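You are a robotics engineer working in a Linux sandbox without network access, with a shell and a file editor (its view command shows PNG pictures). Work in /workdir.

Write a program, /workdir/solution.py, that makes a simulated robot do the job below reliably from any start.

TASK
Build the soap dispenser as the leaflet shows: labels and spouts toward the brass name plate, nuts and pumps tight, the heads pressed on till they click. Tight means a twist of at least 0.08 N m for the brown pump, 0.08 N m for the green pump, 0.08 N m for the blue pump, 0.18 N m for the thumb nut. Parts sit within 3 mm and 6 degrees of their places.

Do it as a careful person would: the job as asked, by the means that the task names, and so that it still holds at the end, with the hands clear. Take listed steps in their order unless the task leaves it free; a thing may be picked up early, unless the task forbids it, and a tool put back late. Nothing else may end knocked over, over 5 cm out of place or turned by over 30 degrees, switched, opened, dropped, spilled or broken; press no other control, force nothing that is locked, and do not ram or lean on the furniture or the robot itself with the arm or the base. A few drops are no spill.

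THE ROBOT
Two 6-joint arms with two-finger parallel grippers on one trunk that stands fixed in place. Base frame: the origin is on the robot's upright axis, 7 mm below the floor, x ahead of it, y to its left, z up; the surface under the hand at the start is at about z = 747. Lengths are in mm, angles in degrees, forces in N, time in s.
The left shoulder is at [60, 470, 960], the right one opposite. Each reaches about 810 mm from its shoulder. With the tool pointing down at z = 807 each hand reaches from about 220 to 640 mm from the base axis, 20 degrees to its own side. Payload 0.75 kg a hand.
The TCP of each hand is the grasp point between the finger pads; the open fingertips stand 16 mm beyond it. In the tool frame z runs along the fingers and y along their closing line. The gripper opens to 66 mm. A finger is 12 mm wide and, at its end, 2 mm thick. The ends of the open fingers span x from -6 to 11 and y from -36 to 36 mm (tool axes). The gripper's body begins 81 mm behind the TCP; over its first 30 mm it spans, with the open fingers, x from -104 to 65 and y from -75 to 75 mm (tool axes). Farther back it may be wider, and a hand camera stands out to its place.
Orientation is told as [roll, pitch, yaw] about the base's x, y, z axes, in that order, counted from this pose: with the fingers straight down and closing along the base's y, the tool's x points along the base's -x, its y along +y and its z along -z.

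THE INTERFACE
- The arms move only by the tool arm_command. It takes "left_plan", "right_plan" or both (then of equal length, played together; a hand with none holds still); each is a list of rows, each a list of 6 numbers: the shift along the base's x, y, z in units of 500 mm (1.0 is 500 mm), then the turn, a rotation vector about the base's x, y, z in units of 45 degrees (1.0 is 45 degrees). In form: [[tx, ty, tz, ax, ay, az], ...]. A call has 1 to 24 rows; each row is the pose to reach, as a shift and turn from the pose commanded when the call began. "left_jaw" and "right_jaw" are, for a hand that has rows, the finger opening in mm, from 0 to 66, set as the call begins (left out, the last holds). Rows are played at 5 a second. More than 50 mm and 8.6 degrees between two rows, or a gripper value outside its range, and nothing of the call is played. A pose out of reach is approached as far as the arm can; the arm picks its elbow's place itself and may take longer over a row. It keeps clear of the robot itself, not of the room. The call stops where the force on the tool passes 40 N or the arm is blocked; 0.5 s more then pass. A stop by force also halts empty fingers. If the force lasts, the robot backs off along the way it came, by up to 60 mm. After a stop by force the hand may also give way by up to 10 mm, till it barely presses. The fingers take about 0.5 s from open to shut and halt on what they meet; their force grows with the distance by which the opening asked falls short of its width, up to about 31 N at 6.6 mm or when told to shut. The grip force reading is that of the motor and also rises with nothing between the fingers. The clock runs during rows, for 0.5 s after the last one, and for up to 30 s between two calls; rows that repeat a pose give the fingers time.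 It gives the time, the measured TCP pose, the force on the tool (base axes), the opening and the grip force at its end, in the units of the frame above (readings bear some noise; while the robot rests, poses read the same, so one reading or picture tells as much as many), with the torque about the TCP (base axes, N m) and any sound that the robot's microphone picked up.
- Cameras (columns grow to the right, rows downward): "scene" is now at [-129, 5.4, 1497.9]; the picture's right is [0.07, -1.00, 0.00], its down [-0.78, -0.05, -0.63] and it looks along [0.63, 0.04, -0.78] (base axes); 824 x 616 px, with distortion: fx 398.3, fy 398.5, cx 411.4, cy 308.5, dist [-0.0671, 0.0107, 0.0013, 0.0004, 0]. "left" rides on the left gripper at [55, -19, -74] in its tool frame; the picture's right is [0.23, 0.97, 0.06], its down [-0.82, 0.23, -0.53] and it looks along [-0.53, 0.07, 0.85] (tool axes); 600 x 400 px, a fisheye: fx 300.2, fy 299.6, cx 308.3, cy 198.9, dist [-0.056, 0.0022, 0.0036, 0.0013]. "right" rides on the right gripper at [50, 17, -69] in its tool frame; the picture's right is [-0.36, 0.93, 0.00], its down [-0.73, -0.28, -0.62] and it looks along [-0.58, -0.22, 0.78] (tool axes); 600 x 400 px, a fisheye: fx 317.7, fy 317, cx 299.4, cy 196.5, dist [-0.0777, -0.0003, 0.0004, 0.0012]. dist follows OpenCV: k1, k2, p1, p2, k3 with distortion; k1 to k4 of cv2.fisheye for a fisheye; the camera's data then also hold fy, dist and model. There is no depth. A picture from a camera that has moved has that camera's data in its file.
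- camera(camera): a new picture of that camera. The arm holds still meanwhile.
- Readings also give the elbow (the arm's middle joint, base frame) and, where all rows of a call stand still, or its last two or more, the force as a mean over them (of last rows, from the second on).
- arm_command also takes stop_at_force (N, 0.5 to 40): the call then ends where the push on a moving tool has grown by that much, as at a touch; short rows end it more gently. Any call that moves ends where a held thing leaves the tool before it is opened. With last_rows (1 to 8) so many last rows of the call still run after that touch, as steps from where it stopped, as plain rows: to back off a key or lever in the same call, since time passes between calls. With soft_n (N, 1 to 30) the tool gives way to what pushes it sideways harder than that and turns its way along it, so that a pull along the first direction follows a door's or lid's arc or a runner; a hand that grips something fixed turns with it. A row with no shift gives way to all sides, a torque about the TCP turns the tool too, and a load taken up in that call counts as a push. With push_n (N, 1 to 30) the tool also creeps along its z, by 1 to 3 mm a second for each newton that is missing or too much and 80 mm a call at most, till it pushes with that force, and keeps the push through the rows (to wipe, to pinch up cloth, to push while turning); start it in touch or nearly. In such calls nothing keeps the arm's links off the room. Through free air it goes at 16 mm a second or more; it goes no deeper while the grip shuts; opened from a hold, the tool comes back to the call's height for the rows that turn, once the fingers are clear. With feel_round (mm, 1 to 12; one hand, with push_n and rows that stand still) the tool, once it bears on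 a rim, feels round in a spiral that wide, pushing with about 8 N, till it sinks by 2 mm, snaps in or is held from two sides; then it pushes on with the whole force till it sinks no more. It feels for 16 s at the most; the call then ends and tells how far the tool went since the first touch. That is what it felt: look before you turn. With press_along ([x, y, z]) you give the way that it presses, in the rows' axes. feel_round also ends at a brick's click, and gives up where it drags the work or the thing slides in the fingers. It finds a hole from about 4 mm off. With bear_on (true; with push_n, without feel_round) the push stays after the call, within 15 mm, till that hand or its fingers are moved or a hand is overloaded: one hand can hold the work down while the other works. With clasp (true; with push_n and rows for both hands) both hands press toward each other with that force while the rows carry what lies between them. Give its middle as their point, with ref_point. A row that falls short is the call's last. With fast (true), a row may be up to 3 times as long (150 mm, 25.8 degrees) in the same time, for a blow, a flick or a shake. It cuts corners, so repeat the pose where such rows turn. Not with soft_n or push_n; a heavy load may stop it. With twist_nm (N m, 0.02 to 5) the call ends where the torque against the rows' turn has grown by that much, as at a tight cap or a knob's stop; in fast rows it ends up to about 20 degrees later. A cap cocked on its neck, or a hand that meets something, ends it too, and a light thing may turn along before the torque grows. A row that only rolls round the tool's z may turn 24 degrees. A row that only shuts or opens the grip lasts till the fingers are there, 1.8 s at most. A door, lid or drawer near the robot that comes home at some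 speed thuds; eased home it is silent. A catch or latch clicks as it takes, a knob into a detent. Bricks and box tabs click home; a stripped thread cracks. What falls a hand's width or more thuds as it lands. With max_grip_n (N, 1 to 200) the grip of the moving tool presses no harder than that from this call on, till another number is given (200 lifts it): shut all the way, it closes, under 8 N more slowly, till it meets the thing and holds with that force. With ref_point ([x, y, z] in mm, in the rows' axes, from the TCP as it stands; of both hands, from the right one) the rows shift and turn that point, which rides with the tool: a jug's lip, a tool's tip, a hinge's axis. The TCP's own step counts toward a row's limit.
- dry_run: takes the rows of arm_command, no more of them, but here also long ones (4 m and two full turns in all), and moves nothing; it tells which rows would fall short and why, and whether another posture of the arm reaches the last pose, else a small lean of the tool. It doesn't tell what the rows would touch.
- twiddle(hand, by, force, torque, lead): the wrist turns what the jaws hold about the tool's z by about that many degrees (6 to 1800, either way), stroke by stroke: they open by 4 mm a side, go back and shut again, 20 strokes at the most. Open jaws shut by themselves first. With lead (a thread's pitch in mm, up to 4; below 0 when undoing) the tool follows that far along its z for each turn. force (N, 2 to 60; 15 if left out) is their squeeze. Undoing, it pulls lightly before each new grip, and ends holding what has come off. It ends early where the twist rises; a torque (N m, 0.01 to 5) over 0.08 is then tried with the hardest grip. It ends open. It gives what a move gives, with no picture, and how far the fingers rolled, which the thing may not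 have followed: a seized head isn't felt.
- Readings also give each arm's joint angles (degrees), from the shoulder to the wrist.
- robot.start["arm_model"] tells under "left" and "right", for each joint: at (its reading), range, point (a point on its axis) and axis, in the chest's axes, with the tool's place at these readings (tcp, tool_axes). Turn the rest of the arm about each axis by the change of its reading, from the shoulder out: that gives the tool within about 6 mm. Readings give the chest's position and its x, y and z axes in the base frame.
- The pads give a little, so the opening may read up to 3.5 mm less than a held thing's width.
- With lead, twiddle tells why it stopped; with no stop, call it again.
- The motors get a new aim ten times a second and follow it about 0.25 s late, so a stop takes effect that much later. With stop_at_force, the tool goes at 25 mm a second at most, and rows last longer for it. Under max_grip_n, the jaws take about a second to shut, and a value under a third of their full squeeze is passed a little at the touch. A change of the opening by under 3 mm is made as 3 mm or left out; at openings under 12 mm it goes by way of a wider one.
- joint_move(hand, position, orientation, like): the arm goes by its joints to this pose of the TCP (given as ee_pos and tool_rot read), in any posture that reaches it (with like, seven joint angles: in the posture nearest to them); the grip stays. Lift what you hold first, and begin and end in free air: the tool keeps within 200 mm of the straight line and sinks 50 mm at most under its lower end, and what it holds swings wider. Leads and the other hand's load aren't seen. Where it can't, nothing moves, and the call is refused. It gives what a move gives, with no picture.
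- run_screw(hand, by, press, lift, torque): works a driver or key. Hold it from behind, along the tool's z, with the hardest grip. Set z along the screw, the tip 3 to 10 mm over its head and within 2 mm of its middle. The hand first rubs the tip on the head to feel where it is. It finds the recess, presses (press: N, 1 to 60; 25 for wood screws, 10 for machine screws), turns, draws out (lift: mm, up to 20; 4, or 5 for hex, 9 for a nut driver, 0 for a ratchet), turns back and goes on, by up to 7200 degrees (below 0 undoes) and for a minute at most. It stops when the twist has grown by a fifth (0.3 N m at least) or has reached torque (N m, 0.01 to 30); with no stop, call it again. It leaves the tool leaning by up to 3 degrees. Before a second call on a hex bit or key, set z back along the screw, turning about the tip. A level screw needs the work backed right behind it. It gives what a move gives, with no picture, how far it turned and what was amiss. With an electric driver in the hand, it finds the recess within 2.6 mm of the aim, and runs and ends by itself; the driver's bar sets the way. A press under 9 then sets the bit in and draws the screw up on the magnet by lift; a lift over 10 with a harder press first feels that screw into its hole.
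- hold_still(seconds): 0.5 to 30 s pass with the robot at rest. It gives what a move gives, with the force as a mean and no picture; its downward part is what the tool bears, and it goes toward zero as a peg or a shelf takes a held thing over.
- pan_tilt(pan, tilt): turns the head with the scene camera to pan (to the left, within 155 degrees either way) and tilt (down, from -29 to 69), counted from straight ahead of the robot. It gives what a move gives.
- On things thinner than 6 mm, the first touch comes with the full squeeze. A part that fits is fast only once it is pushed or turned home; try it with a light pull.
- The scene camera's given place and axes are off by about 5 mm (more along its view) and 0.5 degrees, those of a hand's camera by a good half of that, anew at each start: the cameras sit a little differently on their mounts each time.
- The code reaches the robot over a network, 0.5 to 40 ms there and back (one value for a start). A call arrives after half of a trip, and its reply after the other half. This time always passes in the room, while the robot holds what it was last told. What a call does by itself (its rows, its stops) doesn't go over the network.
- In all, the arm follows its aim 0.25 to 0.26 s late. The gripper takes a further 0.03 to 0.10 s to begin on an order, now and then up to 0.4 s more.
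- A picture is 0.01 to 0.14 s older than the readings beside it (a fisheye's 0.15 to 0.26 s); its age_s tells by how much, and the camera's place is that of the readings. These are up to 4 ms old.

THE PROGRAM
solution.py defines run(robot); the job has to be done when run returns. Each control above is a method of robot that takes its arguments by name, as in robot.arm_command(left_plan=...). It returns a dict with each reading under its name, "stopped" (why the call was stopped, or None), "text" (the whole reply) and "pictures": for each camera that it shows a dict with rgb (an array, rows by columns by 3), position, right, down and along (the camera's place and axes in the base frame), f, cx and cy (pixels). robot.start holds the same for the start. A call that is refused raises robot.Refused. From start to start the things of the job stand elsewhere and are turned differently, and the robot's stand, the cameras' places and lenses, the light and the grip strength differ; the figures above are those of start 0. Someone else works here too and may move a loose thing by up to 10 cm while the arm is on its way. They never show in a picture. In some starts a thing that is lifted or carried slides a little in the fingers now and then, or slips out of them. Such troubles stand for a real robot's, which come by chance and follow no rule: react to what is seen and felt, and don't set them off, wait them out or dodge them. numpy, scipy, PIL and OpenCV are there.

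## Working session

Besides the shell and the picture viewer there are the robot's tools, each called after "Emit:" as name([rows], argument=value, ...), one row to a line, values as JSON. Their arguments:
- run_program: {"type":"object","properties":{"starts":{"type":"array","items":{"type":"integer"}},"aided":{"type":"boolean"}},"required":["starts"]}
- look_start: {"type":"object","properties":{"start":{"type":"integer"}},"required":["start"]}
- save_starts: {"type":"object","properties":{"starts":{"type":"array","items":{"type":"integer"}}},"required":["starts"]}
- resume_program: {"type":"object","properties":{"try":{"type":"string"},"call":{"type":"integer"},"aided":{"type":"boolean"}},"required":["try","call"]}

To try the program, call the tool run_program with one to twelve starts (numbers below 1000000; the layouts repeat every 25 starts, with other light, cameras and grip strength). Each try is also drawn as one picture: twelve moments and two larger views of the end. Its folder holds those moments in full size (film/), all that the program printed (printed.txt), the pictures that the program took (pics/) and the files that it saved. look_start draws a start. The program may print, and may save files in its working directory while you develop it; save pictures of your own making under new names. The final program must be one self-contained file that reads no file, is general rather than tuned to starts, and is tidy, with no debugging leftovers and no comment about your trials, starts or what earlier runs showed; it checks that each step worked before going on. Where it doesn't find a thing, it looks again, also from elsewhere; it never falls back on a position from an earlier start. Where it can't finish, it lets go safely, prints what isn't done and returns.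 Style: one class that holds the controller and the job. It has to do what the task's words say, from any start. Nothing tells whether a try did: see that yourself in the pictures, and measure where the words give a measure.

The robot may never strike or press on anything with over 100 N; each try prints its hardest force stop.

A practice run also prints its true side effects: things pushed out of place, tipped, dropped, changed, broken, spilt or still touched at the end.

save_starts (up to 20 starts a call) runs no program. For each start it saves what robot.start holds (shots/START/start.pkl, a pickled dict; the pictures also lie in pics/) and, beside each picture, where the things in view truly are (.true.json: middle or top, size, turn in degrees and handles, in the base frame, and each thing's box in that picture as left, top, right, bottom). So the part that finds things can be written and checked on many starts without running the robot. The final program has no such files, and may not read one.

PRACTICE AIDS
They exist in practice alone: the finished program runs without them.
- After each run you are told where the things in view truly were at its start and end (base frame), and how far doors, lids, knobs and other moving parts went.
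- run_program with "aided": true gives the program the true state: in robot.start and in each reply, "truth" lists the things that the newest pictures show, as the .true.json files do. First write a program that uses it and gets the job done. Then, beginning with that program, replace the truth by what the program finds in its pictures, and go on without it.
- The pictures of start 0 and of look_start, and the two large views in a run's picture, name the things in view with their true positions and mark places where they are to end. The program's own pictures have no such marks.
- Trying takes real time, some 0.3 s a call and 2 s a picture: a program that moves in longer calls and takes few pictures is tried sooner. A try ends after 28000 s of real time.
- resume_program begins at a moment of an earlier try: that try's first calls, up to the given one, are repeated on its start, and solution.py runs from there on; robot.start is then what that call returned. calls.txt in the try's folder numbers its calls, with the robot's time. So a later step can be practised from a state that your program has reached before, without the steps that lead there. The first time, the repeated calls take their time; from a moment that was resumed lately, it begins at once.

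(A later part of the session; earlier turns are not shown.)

Emit:
run_program(starts=[204,205,206,207,208,209,210,211,212,213])

```text
start 204: the program ran to its end; ended at 1735 s after 1090 calls; force stops 0; side effects: none; picture: runs/059_start204/film.png
truly, at the start (base frame, mm): dispenser base middle [355.0, 68.0, 809.0], turned 6.0 degrees; brown bottle middle [396.0, 344.0, 809.0], turned 18.0 degrees; green bottle middle [338.0, 438.0, 809.0], turned -62.0 degrees; blue bottle middle [497.0, 348.0, 809.0], turned 143.0 degrees; lock bar middle [317.0, 257.0, 765.0], turned 113.0 degrees; brown pump middle [601.0, -203.0, 764.0], turned -94.0 degrees; brown pump head middle [372.0, -318.0, 758.0], turned 83.0 degrees; green pump middle [350.0, -43.0, 764.0], turned 161.0 degrees; green pump head middle [480.0, -380.0, 758.0], turned -99.0 degrees; blue pump middle [466.0, -285.0, 764.0], turned -7.0 degrees; blue pump head middle [552.0, -56.0, 758.0], turned -166.0 degrees; thumb nut middle [346.0, -174.0, 756.0], turned 49.0 degrees; thumb nut middle [228.0, 199.0, 756.0], turned 70.0 degrees; bar rest middle [321.0, 256.0, 755.0], turned -83.0 degrees; pump stand middle [550.0, -161.0, 803.0], turned -32.0 degrees; leaflet middle [728.0, 102.0, 881.0], turned -78.0 degrees
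truly, at the end (base frame, mm): dispenser base middle [347.0, 48.0, 809.0], turned 14.0 degrees; brown bottle middle [287.0, 33.0, 821.0], turned 12.0 degrees; green bottle middle [347.0, 48.0, 821.0], turned 12.0 degrees; blue bottle middle [407.0, 63.0, 821.0], turned 14.0 degrees; lock bar middle [347.0, 48.0, 858.0], turned 14.0 degrees; brown pump middle [287.0, 33.0, 837.0], turned -180.0 degrees; brown pump head middle [290.0, 21.0, 904.0], turned 15.0 degrees; green pump middle [347.0, 48.0, 837.0], turned -38.0 degrees; green pump head middle [350.0, 37.0, 904.0], turned 15.0 degrees; blue pump middle [407.0, 63.0, 837.0], turned -98.0 degrees; blue pump head middle [409.0, 52.0, 904.0], turned 14.0 degrees; thumb nut middle [234.0, 20.0, 869.0], turned -48.0 degrees; thumb nut middle [459.0, 77.0, 869.0], turned -180.0 degrees; bar rest middle [321.0, 256.0, 755.0], turned -83.0 degrees
Trouble: the right arm was stopped: stopped in row 5 (right hand): the held thing left the tool; the commanded pose is now the measured one
Trouble: the first nut has slid in the fingers
Trouble: the right hand can't reach its goal
Trouble: the green head isn't where it was
The dispenser is built.

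start 205: the program ran to its end; ended at 2051 s after 1109 calls; force stops 0; side effects: none; picture: runs/059_start205/film.png
truly, at the start (base frame, mm): dispenser base middle [439.0, 4.0, 792.0], turned -100.0 degrees; brown bottle middle [477.0, 389.0, 792.0], turned -15.0 degrees; green bottle middle [529.0, 202.0, 792.0], turned -147.0 degrees; blue bottle middle [680.0, 416.0, 792.0], turned -132.0 degrees; lock bar middle [341.0, 364.0, 748.0], turned 96.0 degrees; brown pump middle [422.0, -394.0, 747.0], turned 180.0 degrees; brown pump head middle [243.0, -340.0, 741.0], turned -173.0 degrees; green pump middle [566.0, -340.0, 747.0], turned 75.0 degrees; green pump head middle [535.0, 10.0, 741.0], turned -142.0 degrees; blue pump middle [525.0, -379.0, 747.0], turned -32.0 degrees; blue pump head middle [289.0, -126.0, 741.0], turned 42.0 degrees; thumb nut middle [285.0, 60.0, 739.0], turned 15.0 degrees; thumb nut middle [600.0, 81.0, 739.0], turned -177.0 degrees; pump stand middle [444.0, -298.0, 786.0], turned -70.0 degrees; bar rest middle [341.0, 359.0, 738.0], turned -84.0 degrees
truly, at the end (base frame, mm): dispenser base middle [370.0, 43.0, 792.0], turned -99.0 degrees; brown bottle middle [379.0, 104.0, 804.0], turned -101.0 degrees; green bottle middle [369.0, 43.0, 804.0], turned -101.0 degrees; blue bottle middle [360.0, -18.0, 804.0], turned -101.0 degrees; lock bar middle [369.0, 42.0, 842.0], turned 81.0 degrees; brown pump middle [379.0, 104.0, 821.0], turned -147.0 degrees; brown pump head middle [367.0, 105.0, 887.0], turned -97.0 degrees; green pump middle [369.0, 43.0, 821.0], turned -166.0 degrees; green pump head middle [358.0, 45.0, 888.0], turned -99.0 degrees; blue pump middle [360.0, -18.0, 821.0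], turned 116.0 degrees; blue pump head middle [348.0, -16.0, 888.0], turned -100.0 degrees; thumb nut middle [351.0, -72.0, 853.0], turned 150.0 degrees; thumb nut middle [388.0, 157.0, 853.0], turned 71.0 degrees; bar rest middle [341.0, 359.0, 738.0], turned -84.0 degrees; pump stand middle [445.0, -299.0, 786.0], turned -69.0 degrees
Trouble: the first nut isn't where it was
Trouble: the right hand has come down on something
The dispenser is built.

start 206: the program ran to its end; ended at 1940 s after 1221 calls; force stops 0; side effects: none; picture: runs/059_start206/film.png
truly, at the start (base frame, mm): dispenser base middle [461.0, 60.0, 801.0], turned -96.0 degrees; brown bottle middle [456.0, 309.0, 801.0], turned 151.0 degrees; green bottle middle [269.0, 164.0, 801.0], turned 140.0 degrees; blue bottle middle [307.0, 82.0, 801.0], turned 139.0 degrees; lock bar middle [328.0, 327.0, 757.0], turned -81.0 degrees; brown pump middle [518.0, -288.0, 756.0], turned -145.0 degrees; brown pump head middle [309.0, -74.0, 750.0], turned -147.0 degrees; green pump middle [257.0, -247.0, 756.0], turned 118.0 degrees; green pump head middle [439.0, -117.0, 750.0], turned -166.0 degrees; blue pump middle [661.0, -320.0, 756.0], turned -136.0 degrees; blue pump head middle [377.0, -298.0, 750.0], turned 12.0 degrees; thumb nut middle [280.0, 12.0, 748.0], turned 90.0 degrees; thumb nut middle [347.0, -161.0, 748.0], turned -51.0 degrees; pump stand middle [561.0, -273.0, 795.0], turned -66.0 degrees; bar rest middle [323.0, 324.0, 747.0], turned -91.0 degrees
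truly, at the end (base frame, mm): dispenser base middle [417.0, 132.0, 801.0], turned -122.0 degrees; brown bottle middle [450.0, 185.0, 813.0], turned -124.0 degrees; green bottle middle [418.0, 132.0, 813.0], turned -123.0 degrees; blue bottle middle [385.0, 79.0, 813.0], turned -122.0 degrees; lock bar middle [417.0, 133.0, 851.0], turned -122.0 degrees; brown pump middle [450.0, 185.0, 830.0], turned 102.0 degrees; brown pump head middle [440.0, 191.0, 896.0], turned -122.0 degrees; green pump middle [418.0, 132.0, 830.0], turned 86.0 degrees; green pump head middle [408.0, 138.0, 897.0], turned -121.0 degrees; blue pump middle [385.0, 79.0, 830.0], turned -57.0 degrees; blue pump head middle [375.0, 85.0, 897.0], turned -123.0 degrees; thumb nut middle [478.0, 230.0, 862.0], turned 128.0 degrees; thumb nut middle [356.0, 33.0, 862.0], turned 172.0 degrees; bar rest middle [323.0, 324.0, 747.0], turned -91.0 degrees
Trouble: the lock bar won't go in
Trouble: the green pump has slid in the fingers
The dispenser is built.

start 207: the program ran to its end; ended at 1943 s after 1182 calls; force stops 0; side effects: none; picture: runs/059_start207/film.png
truly, at the start (base frame, mm): dispenser base middle [543.0, -98.0, 791.0], turned 120.0 degrees; brown bottle middle [291.0, -90.0, 791.0], turned -151.0 degrees; green bottle middle [584.0, 334.0, 791.0], turned -74.0 degrees; blue bottle middle [486.0, 326.0, 791.0], turned 19.0 degrees; lock bar middle [302.0, 187.0, 747.0], turned 101.0 degrees; brown pump middle [273.0, -302.0, 746.0], turned 83.0 degrees; brown pump head middle [436.0, -288.0, 740.0], turned -137.0 degrees; green pump middle [501.0, -266.0, 746.0], turned 43.0 degrees; green pump head middle [390.0, -566.0, 740.0], turned -55.0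 degrees; blue pump middle [315.0, -257.0, 746.0], turned -113.0 degrees; blue pump head middle [329.0, -532.0, 740.0], turned 90.0 degrees; thumb nut middle [370.0, -81.0, 738.0], turned 75.0 degrees; thumb nut middle [371.0, -242.0, 738.0], turned 6.0 degrees; pump stand middle [541.0, -446.0, 785.0], turned -39.0 degrees; bar rest middle [303.0, 182.0, 737.0], turned -77.0 degrees; leaflet middle [771.0, -153.0, 863.0], turned -92.0 degrees
truly, at the end (base frame, mm): dispenser base middle [407.0, -109.0, 791.0], turned 133.0 degrees; brown bottle middle [450.0, -153.0, 803.0], turned 133.0 degrees; green bottle middle [407.0, -109.0, 803.0], turned 132.0 degrees; blue bottle middle [365.0, -64.0, 803.0], turned 133.0 degrees; lock bar middle [407.0, -109.0, 841.0], turned -46.0 degrees; brown pump middle [450.0, -153.0, 820.0], turned 89.0 degrees; brown pump head middle [458.0, -145.0, 886.0], turned 134.0 degrees; green pump middle [407.0, -109.0, 820.0], turned -163.0 degrees; green pump head middle [416.0, -101.0, 886.0], turned 133.0 degrees; blue pump middle [365.0, -64.0, 820.0], turned 122.0 degrees; blue pump head middle [373.0, -56.0, 886.0], turned 134.0 degrees; thumb nut middle [327.0, -25.0, 852.0], turned -31.0 degrees; thumb nut middle [487.0, -193.0, 852.0], turned 16.0 degrees; pump stand middle [541.0, -446.0, 785.0], turned -39.0 degrees; coffee spoon middle [257.0, 782.0, 747.0], turned -86.0 degrees; green tea carton middle [370.0, 815.0, 764.0], turned -82.0 degrees
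Trouble: the lock bar won't go in
Trouble: the brown pump isn't where it was
The dispenser is built.

start 208: the program ran to its end; ended at 1553 s after 986 calls; force stops 0; side effects: none; picture: runs/059_start208/film.png
truly, at the start (base frame, mm): dispenser base middle [486.0, -59.0, 810.0], turned 64.0 degrees; brown bottle middle [493.0, 192.0, 811.0], turned -149.0 degrees; green bottle middle [553.0, 467.0, 811.0], turned -26.0 degrees; blue bottle middle [453.0, 457.0, 811.0], turned -110.0 degrees; lock bar middle [295.0, 250.0, 767.0], turned -104.0 degrees; brown pump middle [428.0, -510.0, 766.0], turned 134.0 degrees; brown pump head middle [344.0, -127.0, 760.0], turned 28.0 degrees; green pump middle [499.0, -500.0, 766.0], turned -14.0 degrees; green pump head middle [367.0, -303.0, 760.0], turned -107.0 degrees; blue pump middle [620.0, -462.0, 766.0], turned 69.0 degrees; blue pump head middle [276.0, -23.0, 760.0], turned 125.0 degrees; thumb nut middle [313.0, -389.0, 758.0], turned -168.0 degrees; thumb nut middle [333.0, -208.0, 758.0], turned -26.0 degrees; bar rest middle [299.0, 251.0, 757.0], turned -117.0 degrees; pump stand middle [520.0, -355.0, 805.0], turned -68.0 degrees; leaflet middle [743.0, -101.0, 882.0], turned -87.0 degrees
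truly, at the end (base frame, mm): dispenser base middle [404.0, 106.0, 810.0], turned 58.0 degrees; brown bottle middle [371.0, 54.0, 823.0], turned 57.0 degrees; green bottle middle [404.0, 106.0, 823.0], turned 57.0 degrees; blue bottle middle [437.0, 159.0, 823.0], turned 56.0 degrees; lock bar middle [403.0, 106.0, 860.0], turned -122.0 degrees; brown pump middle [371.0, 54.0, 839.0], turned -130.0 degrees; brown pump head middle [381.0, 48.0, 906.0], turned 58.0 degrees; green pump middle [404.0, 106.0, 839.0], turned -153.0 degrees; green pump head middle [414.0, 100.0, 906.0], turned 59.0 degrees; blue pump middle [437.0, 159.0, 839.0], turned 101.0 degrees; blue pump head middle [447.0, 152.0, 906.0], turned 58.0 degrees; thumb nut middle [342.0, 8.0, 871.0], turned -134.0 degrees; thumb nut middle [466.0, 204.0, 871.0], turned -87.0 degrees; pump stand middle [520.0, -355.0, 805.0], turned -68.0 degrees; bar rest middle [299.0, 251.0, 757.0], turned -117.0 degrees
The dispenser is built.

start 209: the program ran to its end; ended at 1569 s after 990 calls; force stops 0; side effects: none; picture: runs/059_start209/film.png
truly, at the start (base frame, mm): dispenser base middle [459.0, 173.0, 806.0], turned 160.0 degrees; brown bottle middle [530.0, 461.0, 806.0], turned 79.0 degrees; green bottle middle [373.0, 319.0, 806.0], turned 58.0 degrees; blue bottle middle [469.0, 302.0, 806.0], turned 97.0 degrees; lock bar middle [277.0, 366.0, 762.0], turned 80.0 degrees; brown pump middle [344.0, 89.0, 761.0], turned -59.0 degrees; brown pump head middle [263.0, -306.0, 755.0], turned -68.0 degrees; green pump middle [447.0, -381.0, 761.0], turned -81.0 degrees; green pump head middle [309.0, -15.0, 755.0], turned 52.0 degrees; blue pump middle [549.0,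 22.0, 761.0], turned -146.0 degrees; blue pump head middle [297.0, -98.0, 755.0], turned -127.0 degrees; thumb nut middle [404.0, -70.0, 753.0], turned 137.0 degrees; thumb nut middle [230.0, 161.0, 753.0], turned 24.0 degrees; bar rest middle [281.0, 368.0, 752.0], turned -104.0 degrees; leaflet middle [763.0, 160.0, 878.0], turned -96.0 degrees; pump stand middle [544.0, -248.0, 800.0], turned -34.0 degrees
truly, at the end (base frame, mm): dispenser base middle [388.0, 116.0, 806.0], turned -169.0 degrees; brown bottle middle [449.0, 128.0, 818.0], turned -171.0 degrees; green bottle middle [388.0, 116.0, 818.0], turned -170.0 degrees; blue bottle middle [327.0, 105.0, 818.0], turned -170.0 degrees; lock bar middle [388.0, 116.0, 855.0], turned 12.0 degrees; brown pump middle [449.0, 128.0, 834.0], turned -65.0 degrees; brown pump head middle [447.0, 140.0, 901.0], turned -169.0 degrees; green pump middle [388.0, 116.0, 834.0], turned -78.0 degrees; green pump head middle [385.0, 128.0, 901.0], turned -168.0 degrees; blue pump middle [327.0, 105.0, 834.0], turned -153.0 degrees; blue pump head middle [324.0, 116.0, 901.0], turned -169.0 degrees; thumb nut middle [274.0, 94.0, 866.0], turned 172.0 degrees; thumb nut middle [502.0, 139.0, 866.0], turned 36.0 degrees; bar rest middle [281.0, 368.0, 752.0], turned -104.0 degrees
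Trouble: the left hand has come down on something
Trouble: the left hand has come down on something
Trouble: the left hand has come down on something
The dispenser is built.

start 210: the program ran to its end; ended at 1638 s after 1013 calls; force stops 0; side effects: none; picture: runs/059_start210/film.png
truly, at the start (base frame, mm): dispenser base middle [439.0, -3.0, 798.0], turned -114.0 degrees; brown bottle middle [325.0, 539.0, 798.0], turned 49.0 degrees; green bottle middle [428.0, 308.0, 798.0], turned -149.0 degrees; blue bottle middle [527.0, 260.0, 798.0], turned -101.0 degrees; lock bar middle [237.0, 299.0, 754.0], turned -79.0 degrees; brown pump middle [603.0, 152.0, 753.0], turned -128.0 degrees; brown pump head middle [468.0, -281.0, 747.0], turned -4.0 degrees; green pump middle [457.0, -175.0, 753.0], turned 39.0 degrees; green pump head middle [423.0, -373.0, 747.0], turned 156.0 degrees; blue pump middle [356.0, -284.0, 753.0], turned 80.0 degrees; blue pump head middle [577.0, 5.0, 747.0], turned -160.0 degrees; thumb nut middle [568.0, -114.0, 745.0], turned -45.0 degrees; thumb nut middle [310.0, -127.0, 745.0], turned -13.0 degrees; pump stand middle [605.0, -283.0, 792.0], turned -105.0 degrees; bar rest middle [238.0, 304.0, 744.0], turned -73.0 degrees; leaflet middle [765.0, 104.0, 870.0], turned -76.0 degrees
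truly, at the end (base frame, mm): dispenser base middle [365.0, 38.0, 798.0], turned -115.0 degrees; brown bottle middle [391.0, 94.0, 810.0], turned -116.0 degrees; green bottle middle [365.0, 38.0, 810.0], turned -116.0 degrees; blue bottle middle [339.0, -19.0, 810.0], turned -117.0 degrees; lock bar middle [366.0, 39.0, 847.0], turned 65.0 degrees; brown pump middle [391.0, 94.0, 826.0], turned 60.0 degrees; brown pump head middle [381.0, 99.0, 893.0], turned -115.0 degrees; green pump middle [365.0, 38.0, 826.0], turned 143.0 degrees; green pump head middle [355.0, 43.0, 893.0], turned -114.0 degrees; blue pump middle [339.0, -19.0, 826.0], turned -22.0 degrees; blue pump head middle [329.0, -13.0, 893.0], turned -116.0 degrees; thumb nut middle [414.0, 143.0, 858.0], turned -93.0 degrees; thumb nut middle [317.0, -68.0, 858.0], turned -137.0 degrees; bar rest middle [238.0, 304.0, 744.0], turned -73.0 degrees
Trouble: the base isn't where it was
Trouble: the base isn't where it was
Trouble: something has come in the way to the first nut
Trouble: the brown pump isn't where it was
The dispenser is built.

start 211: the program ran to its end; ended at 1478 s after 931 calls; force stops 0; side effects: none; picture: runs/059_start211/film.png
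truly, at the start (base frame, mm): dispenser base middle [427.0, -187.0, 807.0], turned -95.0 degrees; brown bottle middle [558.0, -97.0, 807.0], turned -100.0 degrees; green bottle middle [537.0, 150.0, 807.0], turned 27.0 degrees; blue bottle middle [555.0, 42.0, 807.0], turned 0.0 degrees; lock bar middle [394.0, 188.0, 763.0], turned -104.0 degrees; brown pump middle [497.0, -606.0, 762.0], turned -115.0 degrees; brown pump head middle [225.0, -386.0, 756.0], turned 114.0 degrees; green pump middle [539.0, -512.0, 762.0], turned -92.0 degrees; green pump head middle [220.0, -510.0, 756.0], turned -143.0 degrees; blue pump middle [328.0, -438.0, 762.0], turned 64.0 degrees; blue pump head middle [572.0, -183.0, 756.0], turned -107.0 degrees; thumb nut middle [325.0, -87.0, 754.0], turned 41.0 degrees; thumb nut middle [350.0, -130.0, 754.0], turned 104.0 degrees; pump stand middle [420.0, -507.0, 801.0], turned -106.0 degrees; bar rest middle [397.0, 192.0, 753.0], turned -124.0 degrees
truly, at the end (base frame, mm): dispenser base middle [425.0, -188.0, 807.0], turned -95.0 degrees; brown bottle middle [431.0, -126.0, 819.0], turned -97.0 degrees; green bottle middle [425.0, -188.0, 819.0], turned -97.0 degrees; blue bottle middle [420.0, -249.0, 819.0], turned -97.0 degrees; lock bar middle [425.0, -188.0, 857.0], turned -95.0 degrees; brown pump middle [431.0, -126.0, 836.0], turned -111.0 degrees; brown pump head middle [419.0, -125.0, 903.0], turned -96.0 degrees; green pump middle [425.0, -188.0, 836.0], turned -176.0 degrees; green pump head middle [414.0, -187.0, 903.0], turned -95.0 degrees; blue pump middle [420.0, -249.0, 836.0], turned -66.0 degrees; blue pump head middle [408.0, -248.0, 903.0], turned -95.0 degrees; thumb nut middle [415.0, -303.0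, 868.0], turned -66.0 degrees; thumb nut middle [436.0, -72.0, 868.0], turned 121.0 degrees; pump stand middle [420.0, -507.0, 801.0], turned -106.0 degrees
The dispenser is built.

start 212: the program ran to its end; ended at 1903 s after 1212 calls; force stops 0; side effects: none; picture: runs/059_start212/film.png
truly, at the start (base frame, mm): dispenser base middle [523.0, 13.0, 800.0], turned -139.0 degrees; brown bottle middle [454.0, 315.0, 801.0], turned 131.0 degrees; green bottle middle [477.0, 214.0, 801.0], turned 100.0 degrees; blue bottle middle [529.0, 496.0, 801.0], turned 164.0 degrees; lock bar middle [334.0, 279.0, 757.0], turned -108.0 degrees; brown pump middle [470.0, -361.0, 756.0], turned -136.0 degrees; brown pump head middle [645.0, -198.0, 750.0], turned -145.0 degrees; green pump middle [291.0, -77.0, 756.0], turned -127.0 degrees; green pump head middle [668.0, -254.0, 750.0], turned -124.0 degrees; blue pump middle [628.0, -372.0, 756.0], turned 49.0 degrees; blue pump head middle [405.0, 136.0, 750.0], turned -117.0 degrees; thumb nut middle [363.0, -469.0, 748.0], turned -169.0 degrees; thumb nut middle [346.0, -82.0, 748.0], turned 87.0 degrees; pump stand middle [526.0, -302.0, 795.0], turned -103.0 degrees; bar rest middle [336.0, 282.0, 747.0], turned -95.0 degrees
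truly, at the end (base frame, mm): dispenser base middle [437.0, 102.0, 800.0], turned -139.0 degrees; brown bottle middle [484.0, 143.0, 813.0], turned -140.0 degrees; green bottle middle [438.0, 103.0, 813.0], turned -140.0 degrees; blue bottle middle [391.0, 62.0, 813.0], turned -141.0 degrees; lock bar middle [436.0, 102.0, 850.0], turned 41.0 degrees; brown pump middle [484.0, 143.0, 829.0], turned 3.0 degrees; brown pump head middle [477.0, 152.0, 896.0], turned -140.0 degrees; green pump middle [438.0, 103.0, 829.0], turned -107.0 degrees; green pump head middle [430.0, 111.0, 896.0], turned -139.0 degrees; blue pump middle [391.0, 62.0, 829.0], turned -146.0 degrees; blue pump head middle [383.0, 70.0, 896.0], turned -138.0 degrees; thumb nut middle [525.0, 178.0, 861.0], turned 150.0 degrees; thumb nut middle [350.0, 27.0, 861.0], turned 47.0 degrees; bar rest middle [336.0, 282.0, 747.0], turned -95.0 degrees; pump stand middle [527.0, -303.0, 795.0], turned -103.0 degrees
The dispenser is built.

start 213: the program ran to its end; ended at 1436 s after 800 calls; force stops 0; side effects: none; picture: runs/059_start213/film.png
truly, at the start (base frame, mm): dispenser base middle [460.0, 57.0, 810.0], turned 10.0 degrees; brown bottle middle [525.0, 184.0, 811.0], turned 177.0 degrees; green bottle middle [420.0, 382.0, 811.0], turned -120.0 degrees; blue bottle middle [523.0, 277.0, 811.0], turned -96.0 degrees; lock bar middle [289.0, 245.0, 767.0], turned -80.0 degrees; brown pump middle [729.0, -207.0, 766.0], turned 6.0 degrees; brown pump head middle [535.0, -380.0, 760.0], turned 127.0 degrees; green pump middle [692.0, -381.0, 766.0], turned 129.0 degrees; green pump head middle [308.0, -105.0, 760.0], turned -125.0 degrees; blue pump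 middle [578.0, -296.0, 766.0], turned -20.0 degrees; blue pump head middle [416.0, -254.0, 760.0], turned 89.0 degrees; thumb nut middle [333.0, -368.0, 758.0], turned 175.0 degrees; thumb nut middle [406.0, -113.0, 758.0], turned -115.0 degrees; bar rest middle [292.0, 246.0, 757.0], turned -91.0 degrees; pump stand middle [658.0, -226.0, 805.0], turned -51.0 degrees
truly, at the end (base frame, mm): dispenser base middle [371.0, 64.0, 810.0], turned 31.0 degrees; brown bottle middle [318.0, 33.0, 823.0], turned 30.0 degrees; green bottle middle [371.0, 64.0, 823.0], turned 28.0 degrees; blue bottle middle [424.0, 95.0, 823.0], turned 30.0 degrees; lock bar middle [372.0, 64.0, 860.0], turned 30.0 degrees; brown pump middle [776.0, -145.0, 766.0], turned 162.0 degrees; brown pump head middle [535.0, -380.0, 760.0], turned 127.0 degrees; green pump middle [371.0, 64.0, 839.0], turned -7.0 degrees; green pump head middle [308.0, -105.0, 760.0], turned -125.0 degrees; blue pump middle [424.0, 95.0, 839.0], turned -58.0 degrees; blue pump head middle [416.0, -254.0, 760.0], turned 89.0 degrees; thumb nut middle [271.0, 5.0, 871.0], turned -179.0 degrees; thumb nut middle [471.0, 123.0, 871.0], turned -131.0 degrees; bar rest middle [292.0, 246.0, 757.0], turned -91.0 degrees
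Trouble: the grip missed the brown pump
Trouble: the brown pump can't be moved
Trouble: the brown pump can't be moved
Trouble: the brown pump can't be moved
Trouble: the brown pump can't be moved
Trouble: the brown pump can't be moved
Trouble: the brown pump can't be moved
Trouble: the brown pump can't be moved
Trouble: the brown pump can't be moved
Trouble: the brown pump can't be moved
Trouble: the brown pump can't be moved
Trouble: the brown pump can't be moved
Trouble: the brown pump can't be moved
Trouble: the brown pump can't be moved
Trouble: the brown pump can't be moved
Trouble: the brown pump can't be moved
Trouble: the brown pump can't be moved
Trouble: the brown pump can't be moved
Trouble: the brown pump can't be moved
Not done: brown pump, brown head, green head, blue head
```

```bash
cd /workdir; ls runs/059_start213 runs/059_start213/film | head -40; ls runs/059_start213/pics | wc -l; cat runs/059_start213/printed.txt | head -5; sed -n 1,5p runs/059_start213/calls.txt | cut -c1-300
```

```text
runs/059_start213:
calls.txt
film
film.png
pics
printed.txt
solution.py

runs/059_start213/film:
00_0s.png
01_52s.png
02_98s.png
03_160s.png
04_236s.png
05_377s.png
06_524s.png
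07_769s.png
08_909s.png
09_1119s.png
10_1314s.png
11_1436s.png
434
Trouble: the grip missed the brown pump
Trouble: the brown pump can't be moved
Trouble: the brown pump can't be moved
Trouble: the brown pump can't be moved
Trouble: the brown pump can't be moved
1 1.2 s pan_tilt
2 3.7 s arm_command
3 6.0 s arm_command
4 8.8 s arm_command
5 8.8 s camera
```

View /workdir/runs/059_start213/film.png

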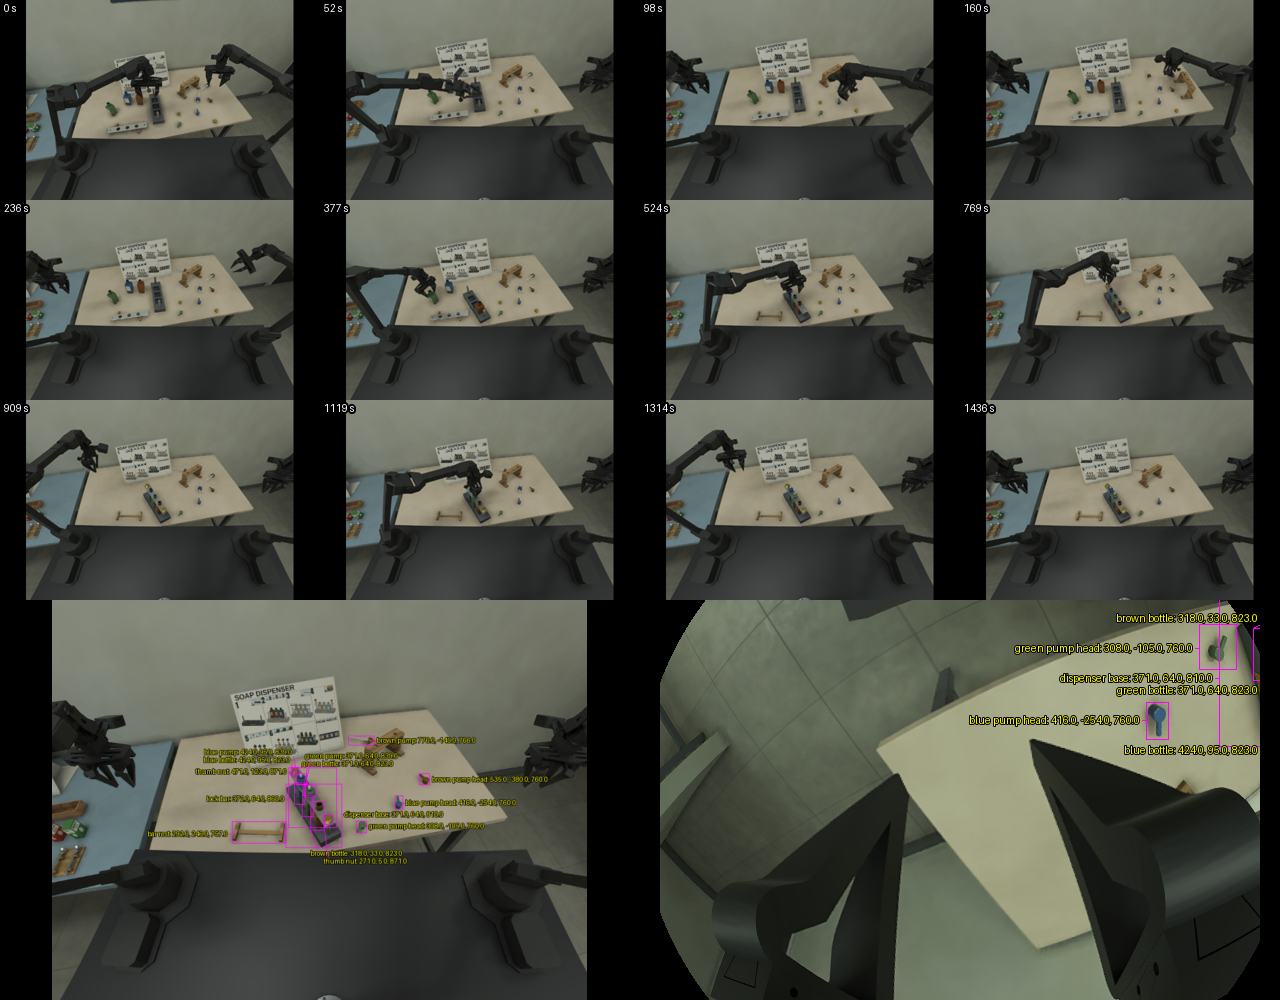

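```bash
cd /workdir && awk '$2>150 && $2<240' runs/059_start213/calls.txt | tr '\n' ';' | cut -c1-3000; echo; ls runs/059_start213/pics | grep png | sort -n | sed -n 20,50p | tr '\n' ' '; awk '/camera/{n++; if($2>150&&$2<245) printf "%d:%s@%s ", n,$1,$2}' runs/059_start213/calls.txt; cat mont.py
```

```text
61 151.0 s arm_command;62 152.4 s arm_command;63 153.5 s arm_command;64 155.6 s arm_command;65 155.6 s camera;66 159.9 s arm_command;67 163.1 s arm_command;68 163.1 s camera;69 165.2 s arm_command;70 166.1 s arm_command;71 167.0 s arm_command;72 167.0 s camera;73 169.4 s arm_command;74 170.3 s arm_command;75 171.7 s arm_command;76 173.0 s arm_command;77 174.5 s arm_command;78 176.4 s arm_command;79 176.4 s camera;80 184.9 s arm_command;81 187.8 s arm_command;82 187.8 s camera;83 189.5 s arm_command;84 189.6 s camera;85 191.3 s arm_command;86 192.6 s arm_command;87 193.6 s arm_command;88 195.3 s arm_command;89 196.4 s arm_command;90 196.4 s camera;91 201.1 s arm_command;92 205.2 s arm_command;93 209.2 s arm_command;94 213.1 s arm_command;95 217.0 s arm_command;96 221.0 s arm_command;97 221.0 s camera;98 223.0 s arm_command;99 223.9 s arm_command;100 224.8 s arm_command;101 226.1 s arm_command;102 227.4 s arm_command;103 228.6 s arm_command;104 229.9 s arm_command;105 232.0 s arm_command;106 232.0 s camera;107 236.2 s arm_command;108 239.6 s arm_command;

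077_right.png 085_right.png 089_right.png 093_right.png 101_right.png 105_right.png 107_right.png 114_right.png 123_right.png 132_right.png 138_left.png 144_left.png 154_left.png 157_left.png 160_left.png 164_left.png 175_left.png 178_left.png 182_left.png 185_left.png 191_left.png 195_left.png 197_left.png 199_left.png 201_left.png 203_left.png 208_left.png 211_left.png 214_left.png 219_left.png 225_left.png 18:65@155.6 19:68@163.1 20:72@167.0 21:79@176.4 22:82@187.8 23:84@189.6 24:90@196.4 25:97@221.0 26:106@232.0 import sys,cv2,numpy as np
# mont.py out cols scale files...
out=sys.argv[1]; cols=int(sys.argv[2]); s=float(sys.argv[3]); fs=sys.argv[4:]
ims=[]
for f in fs:
    im=cv2.imread(f); im=cv2.resize(im,None,fx=s,fy=s,interpolation=cv2.INTER_CUBIC if s>1 else cv2.INTER_AREA)
    cv2.putText(im,f.split('/')[-1][:-4],(3,14),0,0.5,(0,255,255),1); ims.append(im)
H=max(i.shape[0] for i in ims); W=max(i.shape[1] for i in ims)
ims=[cv2.copyMakeBorder(i,0,H-i.shape[0],0,W-i.shape[1],0) for i in ims]
while len(ims)%cols: ims.append(np.zeros_like(ims[0]))
cv2.imwrite(out,np.vstack([np.hstack(ims[i:i+cols]) for i in range(0,len(ims),cols)]))
```

```bash
cd /workdir && P=runs/059_start213/pics; ls $P | grep png | sort -n | sed -n 1,30p | tr '\n' ' '; python mont.py v/a.png 3 0.9 $P/0{77,85,89,93}_right.png $P/1{01,05,07,14,23}_right.png
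```

```text
000_left.png 000_right.png 000_scene.png 006_scene.png 010_left.png 013_left.png 019_left.png 022_left.png 028_left.png 030_left.png 036_right.png 038_right.png 042_right.png 044_right.png 048_right.png 051_right.png 057_right.png 060_right.png 067_right.png 077_right.png 085_right.png 089_right.png 093_right.png 101_right.png 105_right.png 107_right.png 114_right.png 123_right.png 132_right.png 138_left.png 
```

View /workdir/v/a.png

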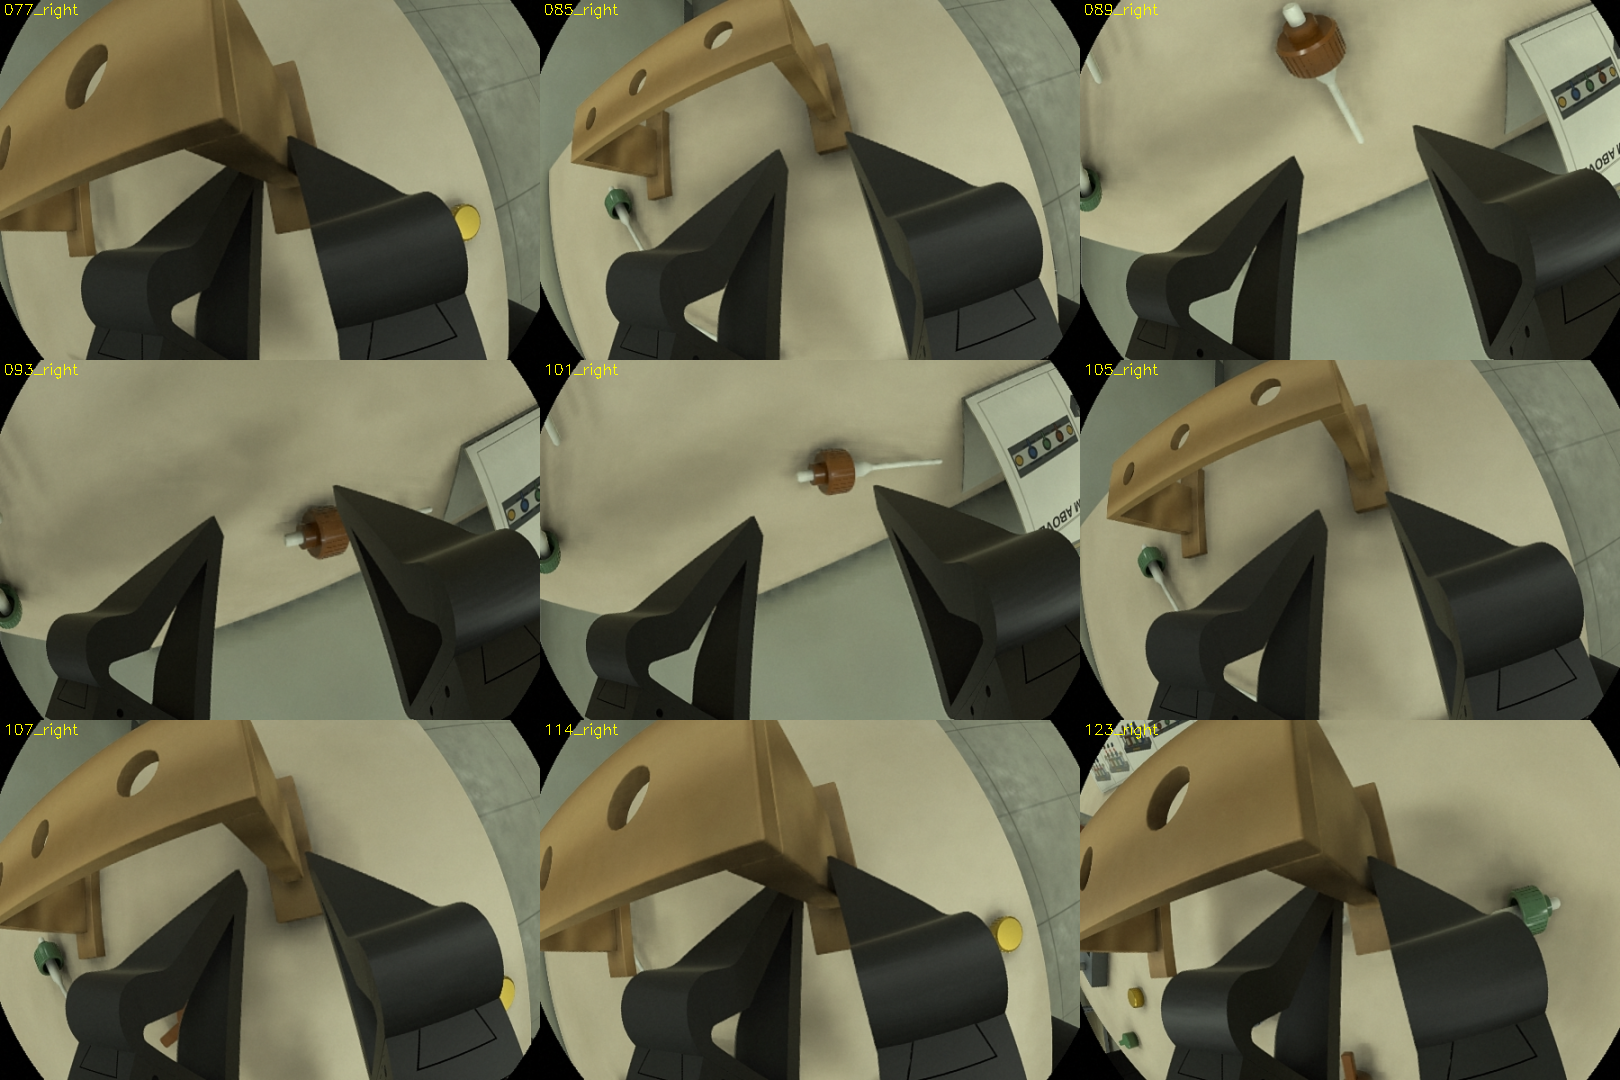

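```bash
cd /workdir && cat src/40_hand.py | cut -c1-120
```

```text
# The hand as balls (centre and radius) for collisions, and the ways to grip each part

FINGER_BALLS = np.array([(x, 1.2 + 0.27 * depth, 16 - depth, 1.9 + 0.19 * depth)
                         for depth in (2, 6, 11, 18, 26, 36)
                         for x in (-2 - 0.15 * depth, 3, 8.5)]
                        + [(x, 19, z, 16) for x in (-12, 14) for z in (-40, -60)])
PALM_BALLS = np.array([(x, y, -96, 21) for x in (-15, 6) for y in range(-60, 61, 20)]
                      + [(52, y, -80, 22) for y in (-18, 0, 18)]
                      + [(x, y, -114, 31) for x in (-55, -98) for y in (-9, 9)]
                      + [(0, 0, z, 46) for z in (-130, -165, -200)])
TILTS, ROUND = np.arange(-153, 154, 9), np.arange(0, 360, 10)
STEEP, UPRIGHT = TILTS[abs(TILTS) < 60], TILTS[abs(TILTS) < 40]


def hand_balls(opening):
    balls = FINGER_BALLS + (0, opening / 2, 0, 0)
    return np.r_[balls, balls * (1, -1, 1, 1), PALM_BALLS]


def hull(thing, pose):
    """Balls on the edges of a thing at this pose."""
    points = carry(pose, thinned(thing.shape, 60).edges[:, :3])
    return np.c_[points, np.full(len(points), 3)]


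def clearance(solids, points):
    """The distance of each point from the nearest solid."""
    flat = np.c_[points.reshape(-1, 3), np.ones(points.size // 3)].T.astype(np.float32)
    planes = np.swapaxes(solids, 0, 1).astype(np.float32)
    return reduce(np.maximum, (side @ flat for side in planes)).min(0).reshape(points.shape[:-1])


def strain(joints):
    """How awkward a posture is; endless beyond the joints' limits."""
    nearness = np.exp(np.minimum(np.maximum(LOWEST - joints, joints - HIGHEST), 0) / 7)
    cost = nearness.sum(-1) + (joints[..., 3] / 100) ** 2 + (joints[..., 5] / 400) ** 2
    return np.where(headroom(joints) < 0, np.inf, cost)


def grips(width, yaws, tilts, z, x=(0,), y=(0,), cost=0, leans=(0,), play=14, leeway=4,
          final=False):
    """Tool poses that pinch a thing at these places.

    Only final grips are used to mount it. Those that keep the camera high aim best.
    """
    table = grid(x, y, z, yaws, leans, tilts)
    poses = (shift(table[:, :3]) @ turn(Z, table[:, 3]) @ turn(X, table[:, 4])
             @ turn(Y, table[:, 5]) @ DOWN @ shift((-3.5 * any(tilts), 0, -11)))
    return [Record(pose=pose, width=width, jaw=min(width + play, 66), leeway=leeway, final=final,
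                   cost=cost + (row[2] != z[0]) / 4 + final * max(-row[5], 0) / 25)
            for pose, row in zip(poses, table)]


def across(limit, middle=0):
    """The yaws within a limit of the middle one, or of its opposite."""
    return ROUND[abs((ROUND - middle + 90) % 180 - 90) <= limit]


GRIPS = dict(
    stand=grips(48, across(0), STEEP, [97, 104])
    + grips(11, across(0, 90), STEEP, [50, 40], (-89, 89), (-17, 17), 1),
    base=grips(12, across(0, 90), STEEP, [28], (-31, 31), (-6, 6))
    + grips(14, across(0), STEEP, [28], (-6, 6), (-32, 32)) + grips(14, ROUND, STEEP, [66], POSTS),
    bottle=grips(46, across(0), UPRIGHT, [71, 77], final=True)
    + grips(46, ROUND[::9], TILTS, [71, 77]) + grips(21, ROUND, STEEP, [110]),
    bar=grips(40, across(0), UPRIGHT, [-4.5], final=True)
    + grips(40, across(0), UPRIGHT, [2.5, 6], cost=1.5, final=True)
    + grips(40, across(0), (-18, 0, 18), [4.5], (0, -20, 20), cost=3, leans=(-7, 0, 7), play=8,
            final=True)
    + grips(40, across(0), STEEP, [6], (0, -30, 30)),
    nut=grips(26, ROUND, UPRIGHT[2:], [8], final=True) + grips(26, ROUND, TILTS, [8, 11, 5])
    + grips(16, ROUND, [9], [8], cost=1, leans=(-90, 90)),
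    pump=grips(32, across(20), (-70, -60, -50, -40, 40, 50, 60, 70), [9], final=True)
    + grips(32, across(20), TILTS, [9]) + grips(8, across(10), TILTS, [31], cost=3),
    head=grips(25, across(30, 90), UPRIGHT[2:], [9], final=True)
    + grips(25, across(50, 90), TILTS, [10, 13])
    + grips(48, (-14, 14, 166, 194), TILTS, [15, 12], y=[-11.5], cost=2)
    + grips(20, ROUND, [9], [10], cost=2, leans=(-90, 90)))

# Where a part that no grip suits can still be pinched askew: x, y, z and the greatest width
HANDLES = dict(bottle=[(0, 0, 20, 52), (0, 0, 108, 28)], nut=[(0, 0, 8, 30)],
               bar=[(x, 0, 3, 48) for x in (-110, 0, 110)], head=[(0, 0, 10, 30), (0, -30, 15, 14)],
               pump=[(0, 0, 9, 36), (0, 0, -45, 17), (0, 0, -88, 17)])


def pinches(thing):
    return [altered(grip, pose=invert(thing.pose) @ shift(carry(thing.pose, place)) @ grip.pose)
            for *place, width in HANDLES[thing.kind]
            for grip in grips(width, ROUND, TILTS, [1, 5], play=9, leeway=18)]


# How each thing can rest, the usual way first, the turns that keep its outline, and the paint
# of the mark that tells these apart
RESTS = dict(stand=turn(X, (0, 101)), bottle=turn(Y, (0, 90)), pump=turn(Y, [90]),
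             nut=turn(Y, (0, 90)), head=turn(Y, (0, 90, 90, 180)) @ turn(Z, (0, 14, 166, 0)))
TWINS = dict(base=turn(Z, (0, 180)), stand=turn(Z, (0, 180)), bottle=turn(Z, ROUND[::9]),
             nut=np.array([ROOM, shift(16 * Z) @ turn(X, 180)]))
MARKS = dict(base=BRASS, bottle=LABEL, nut=BLACK)


def grounded(body, poses):
    """The poses raised or lowered till the body just touches the ground."""
    return shift(-Z * carry(poses, body.skin[:, :3]).min(-2)) @ poses


def departure(thing, pose, other):
    """The distance and the angle between two poses of a thing. A round one's spin is no matter."""
    step = gap(invert(other) @ pose, ROOM)
    angle = slant(other[:3, :3].T @ pose[:3, 2]) if thing.round else length(step[3:])
    return length(step[:3]), angle


def fitting(gates, rise, yaws, rest, slip, depth=6.5, fall=0, pitch=0, torque=0):
    """How a part goes in.

    It comes down from its rise to its rest, both counted from its seat; the fall is the last
    stretch, where the fingers don't follow. On the way it passes gates, each given by the height
    at which it meets a rim, the sideways tolerance there, and the x and z of the part's points
    that have to be in line. It is sunk into each by the depth. The slip is how far the part may
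    have strayed from its grip.
    """
    gates = [Record(entry=entry, tolerance=tolerance, tips=shift(grid(x, [0], [z])), depth=depth)
             for entry, tolerance, x, z in gates]
    return Record(gates=gates, rise=rise, spins=turn(Z, yaws), rest=rest, slip=slip, fall=fall,
                  pitch=pitch, torque=torque)


FITTINGS = dict(
    bottle=fitting([(23.5, 0.8, 0, 0)], 135, [0], 0, 12),
    bar=fitting([(26.5, 0.9, POCKETS, 0), (14.5, 0.9, POSTS, 0)], 50, [0, 180], 0, 12, fall=8),
    nut=fitting([(8.5, 0.7, 0, 0)], 50, ROUND[::3], 6.8, 4.5, 4.5, fall=3, pitch=1, torque=0.18),
    pump=fitting([(112, 2.5, 0, -98), (91, 4, 0, -98), (28, 1.2, 0, -14), (14, 1, 0, 0)],
                 135, ROUND, 6, 10, pitch=3, torque=0.08),
    head=fitting([(10.5, 0.6, 0, 0)], 55, [0], 5, 5, 4))
```

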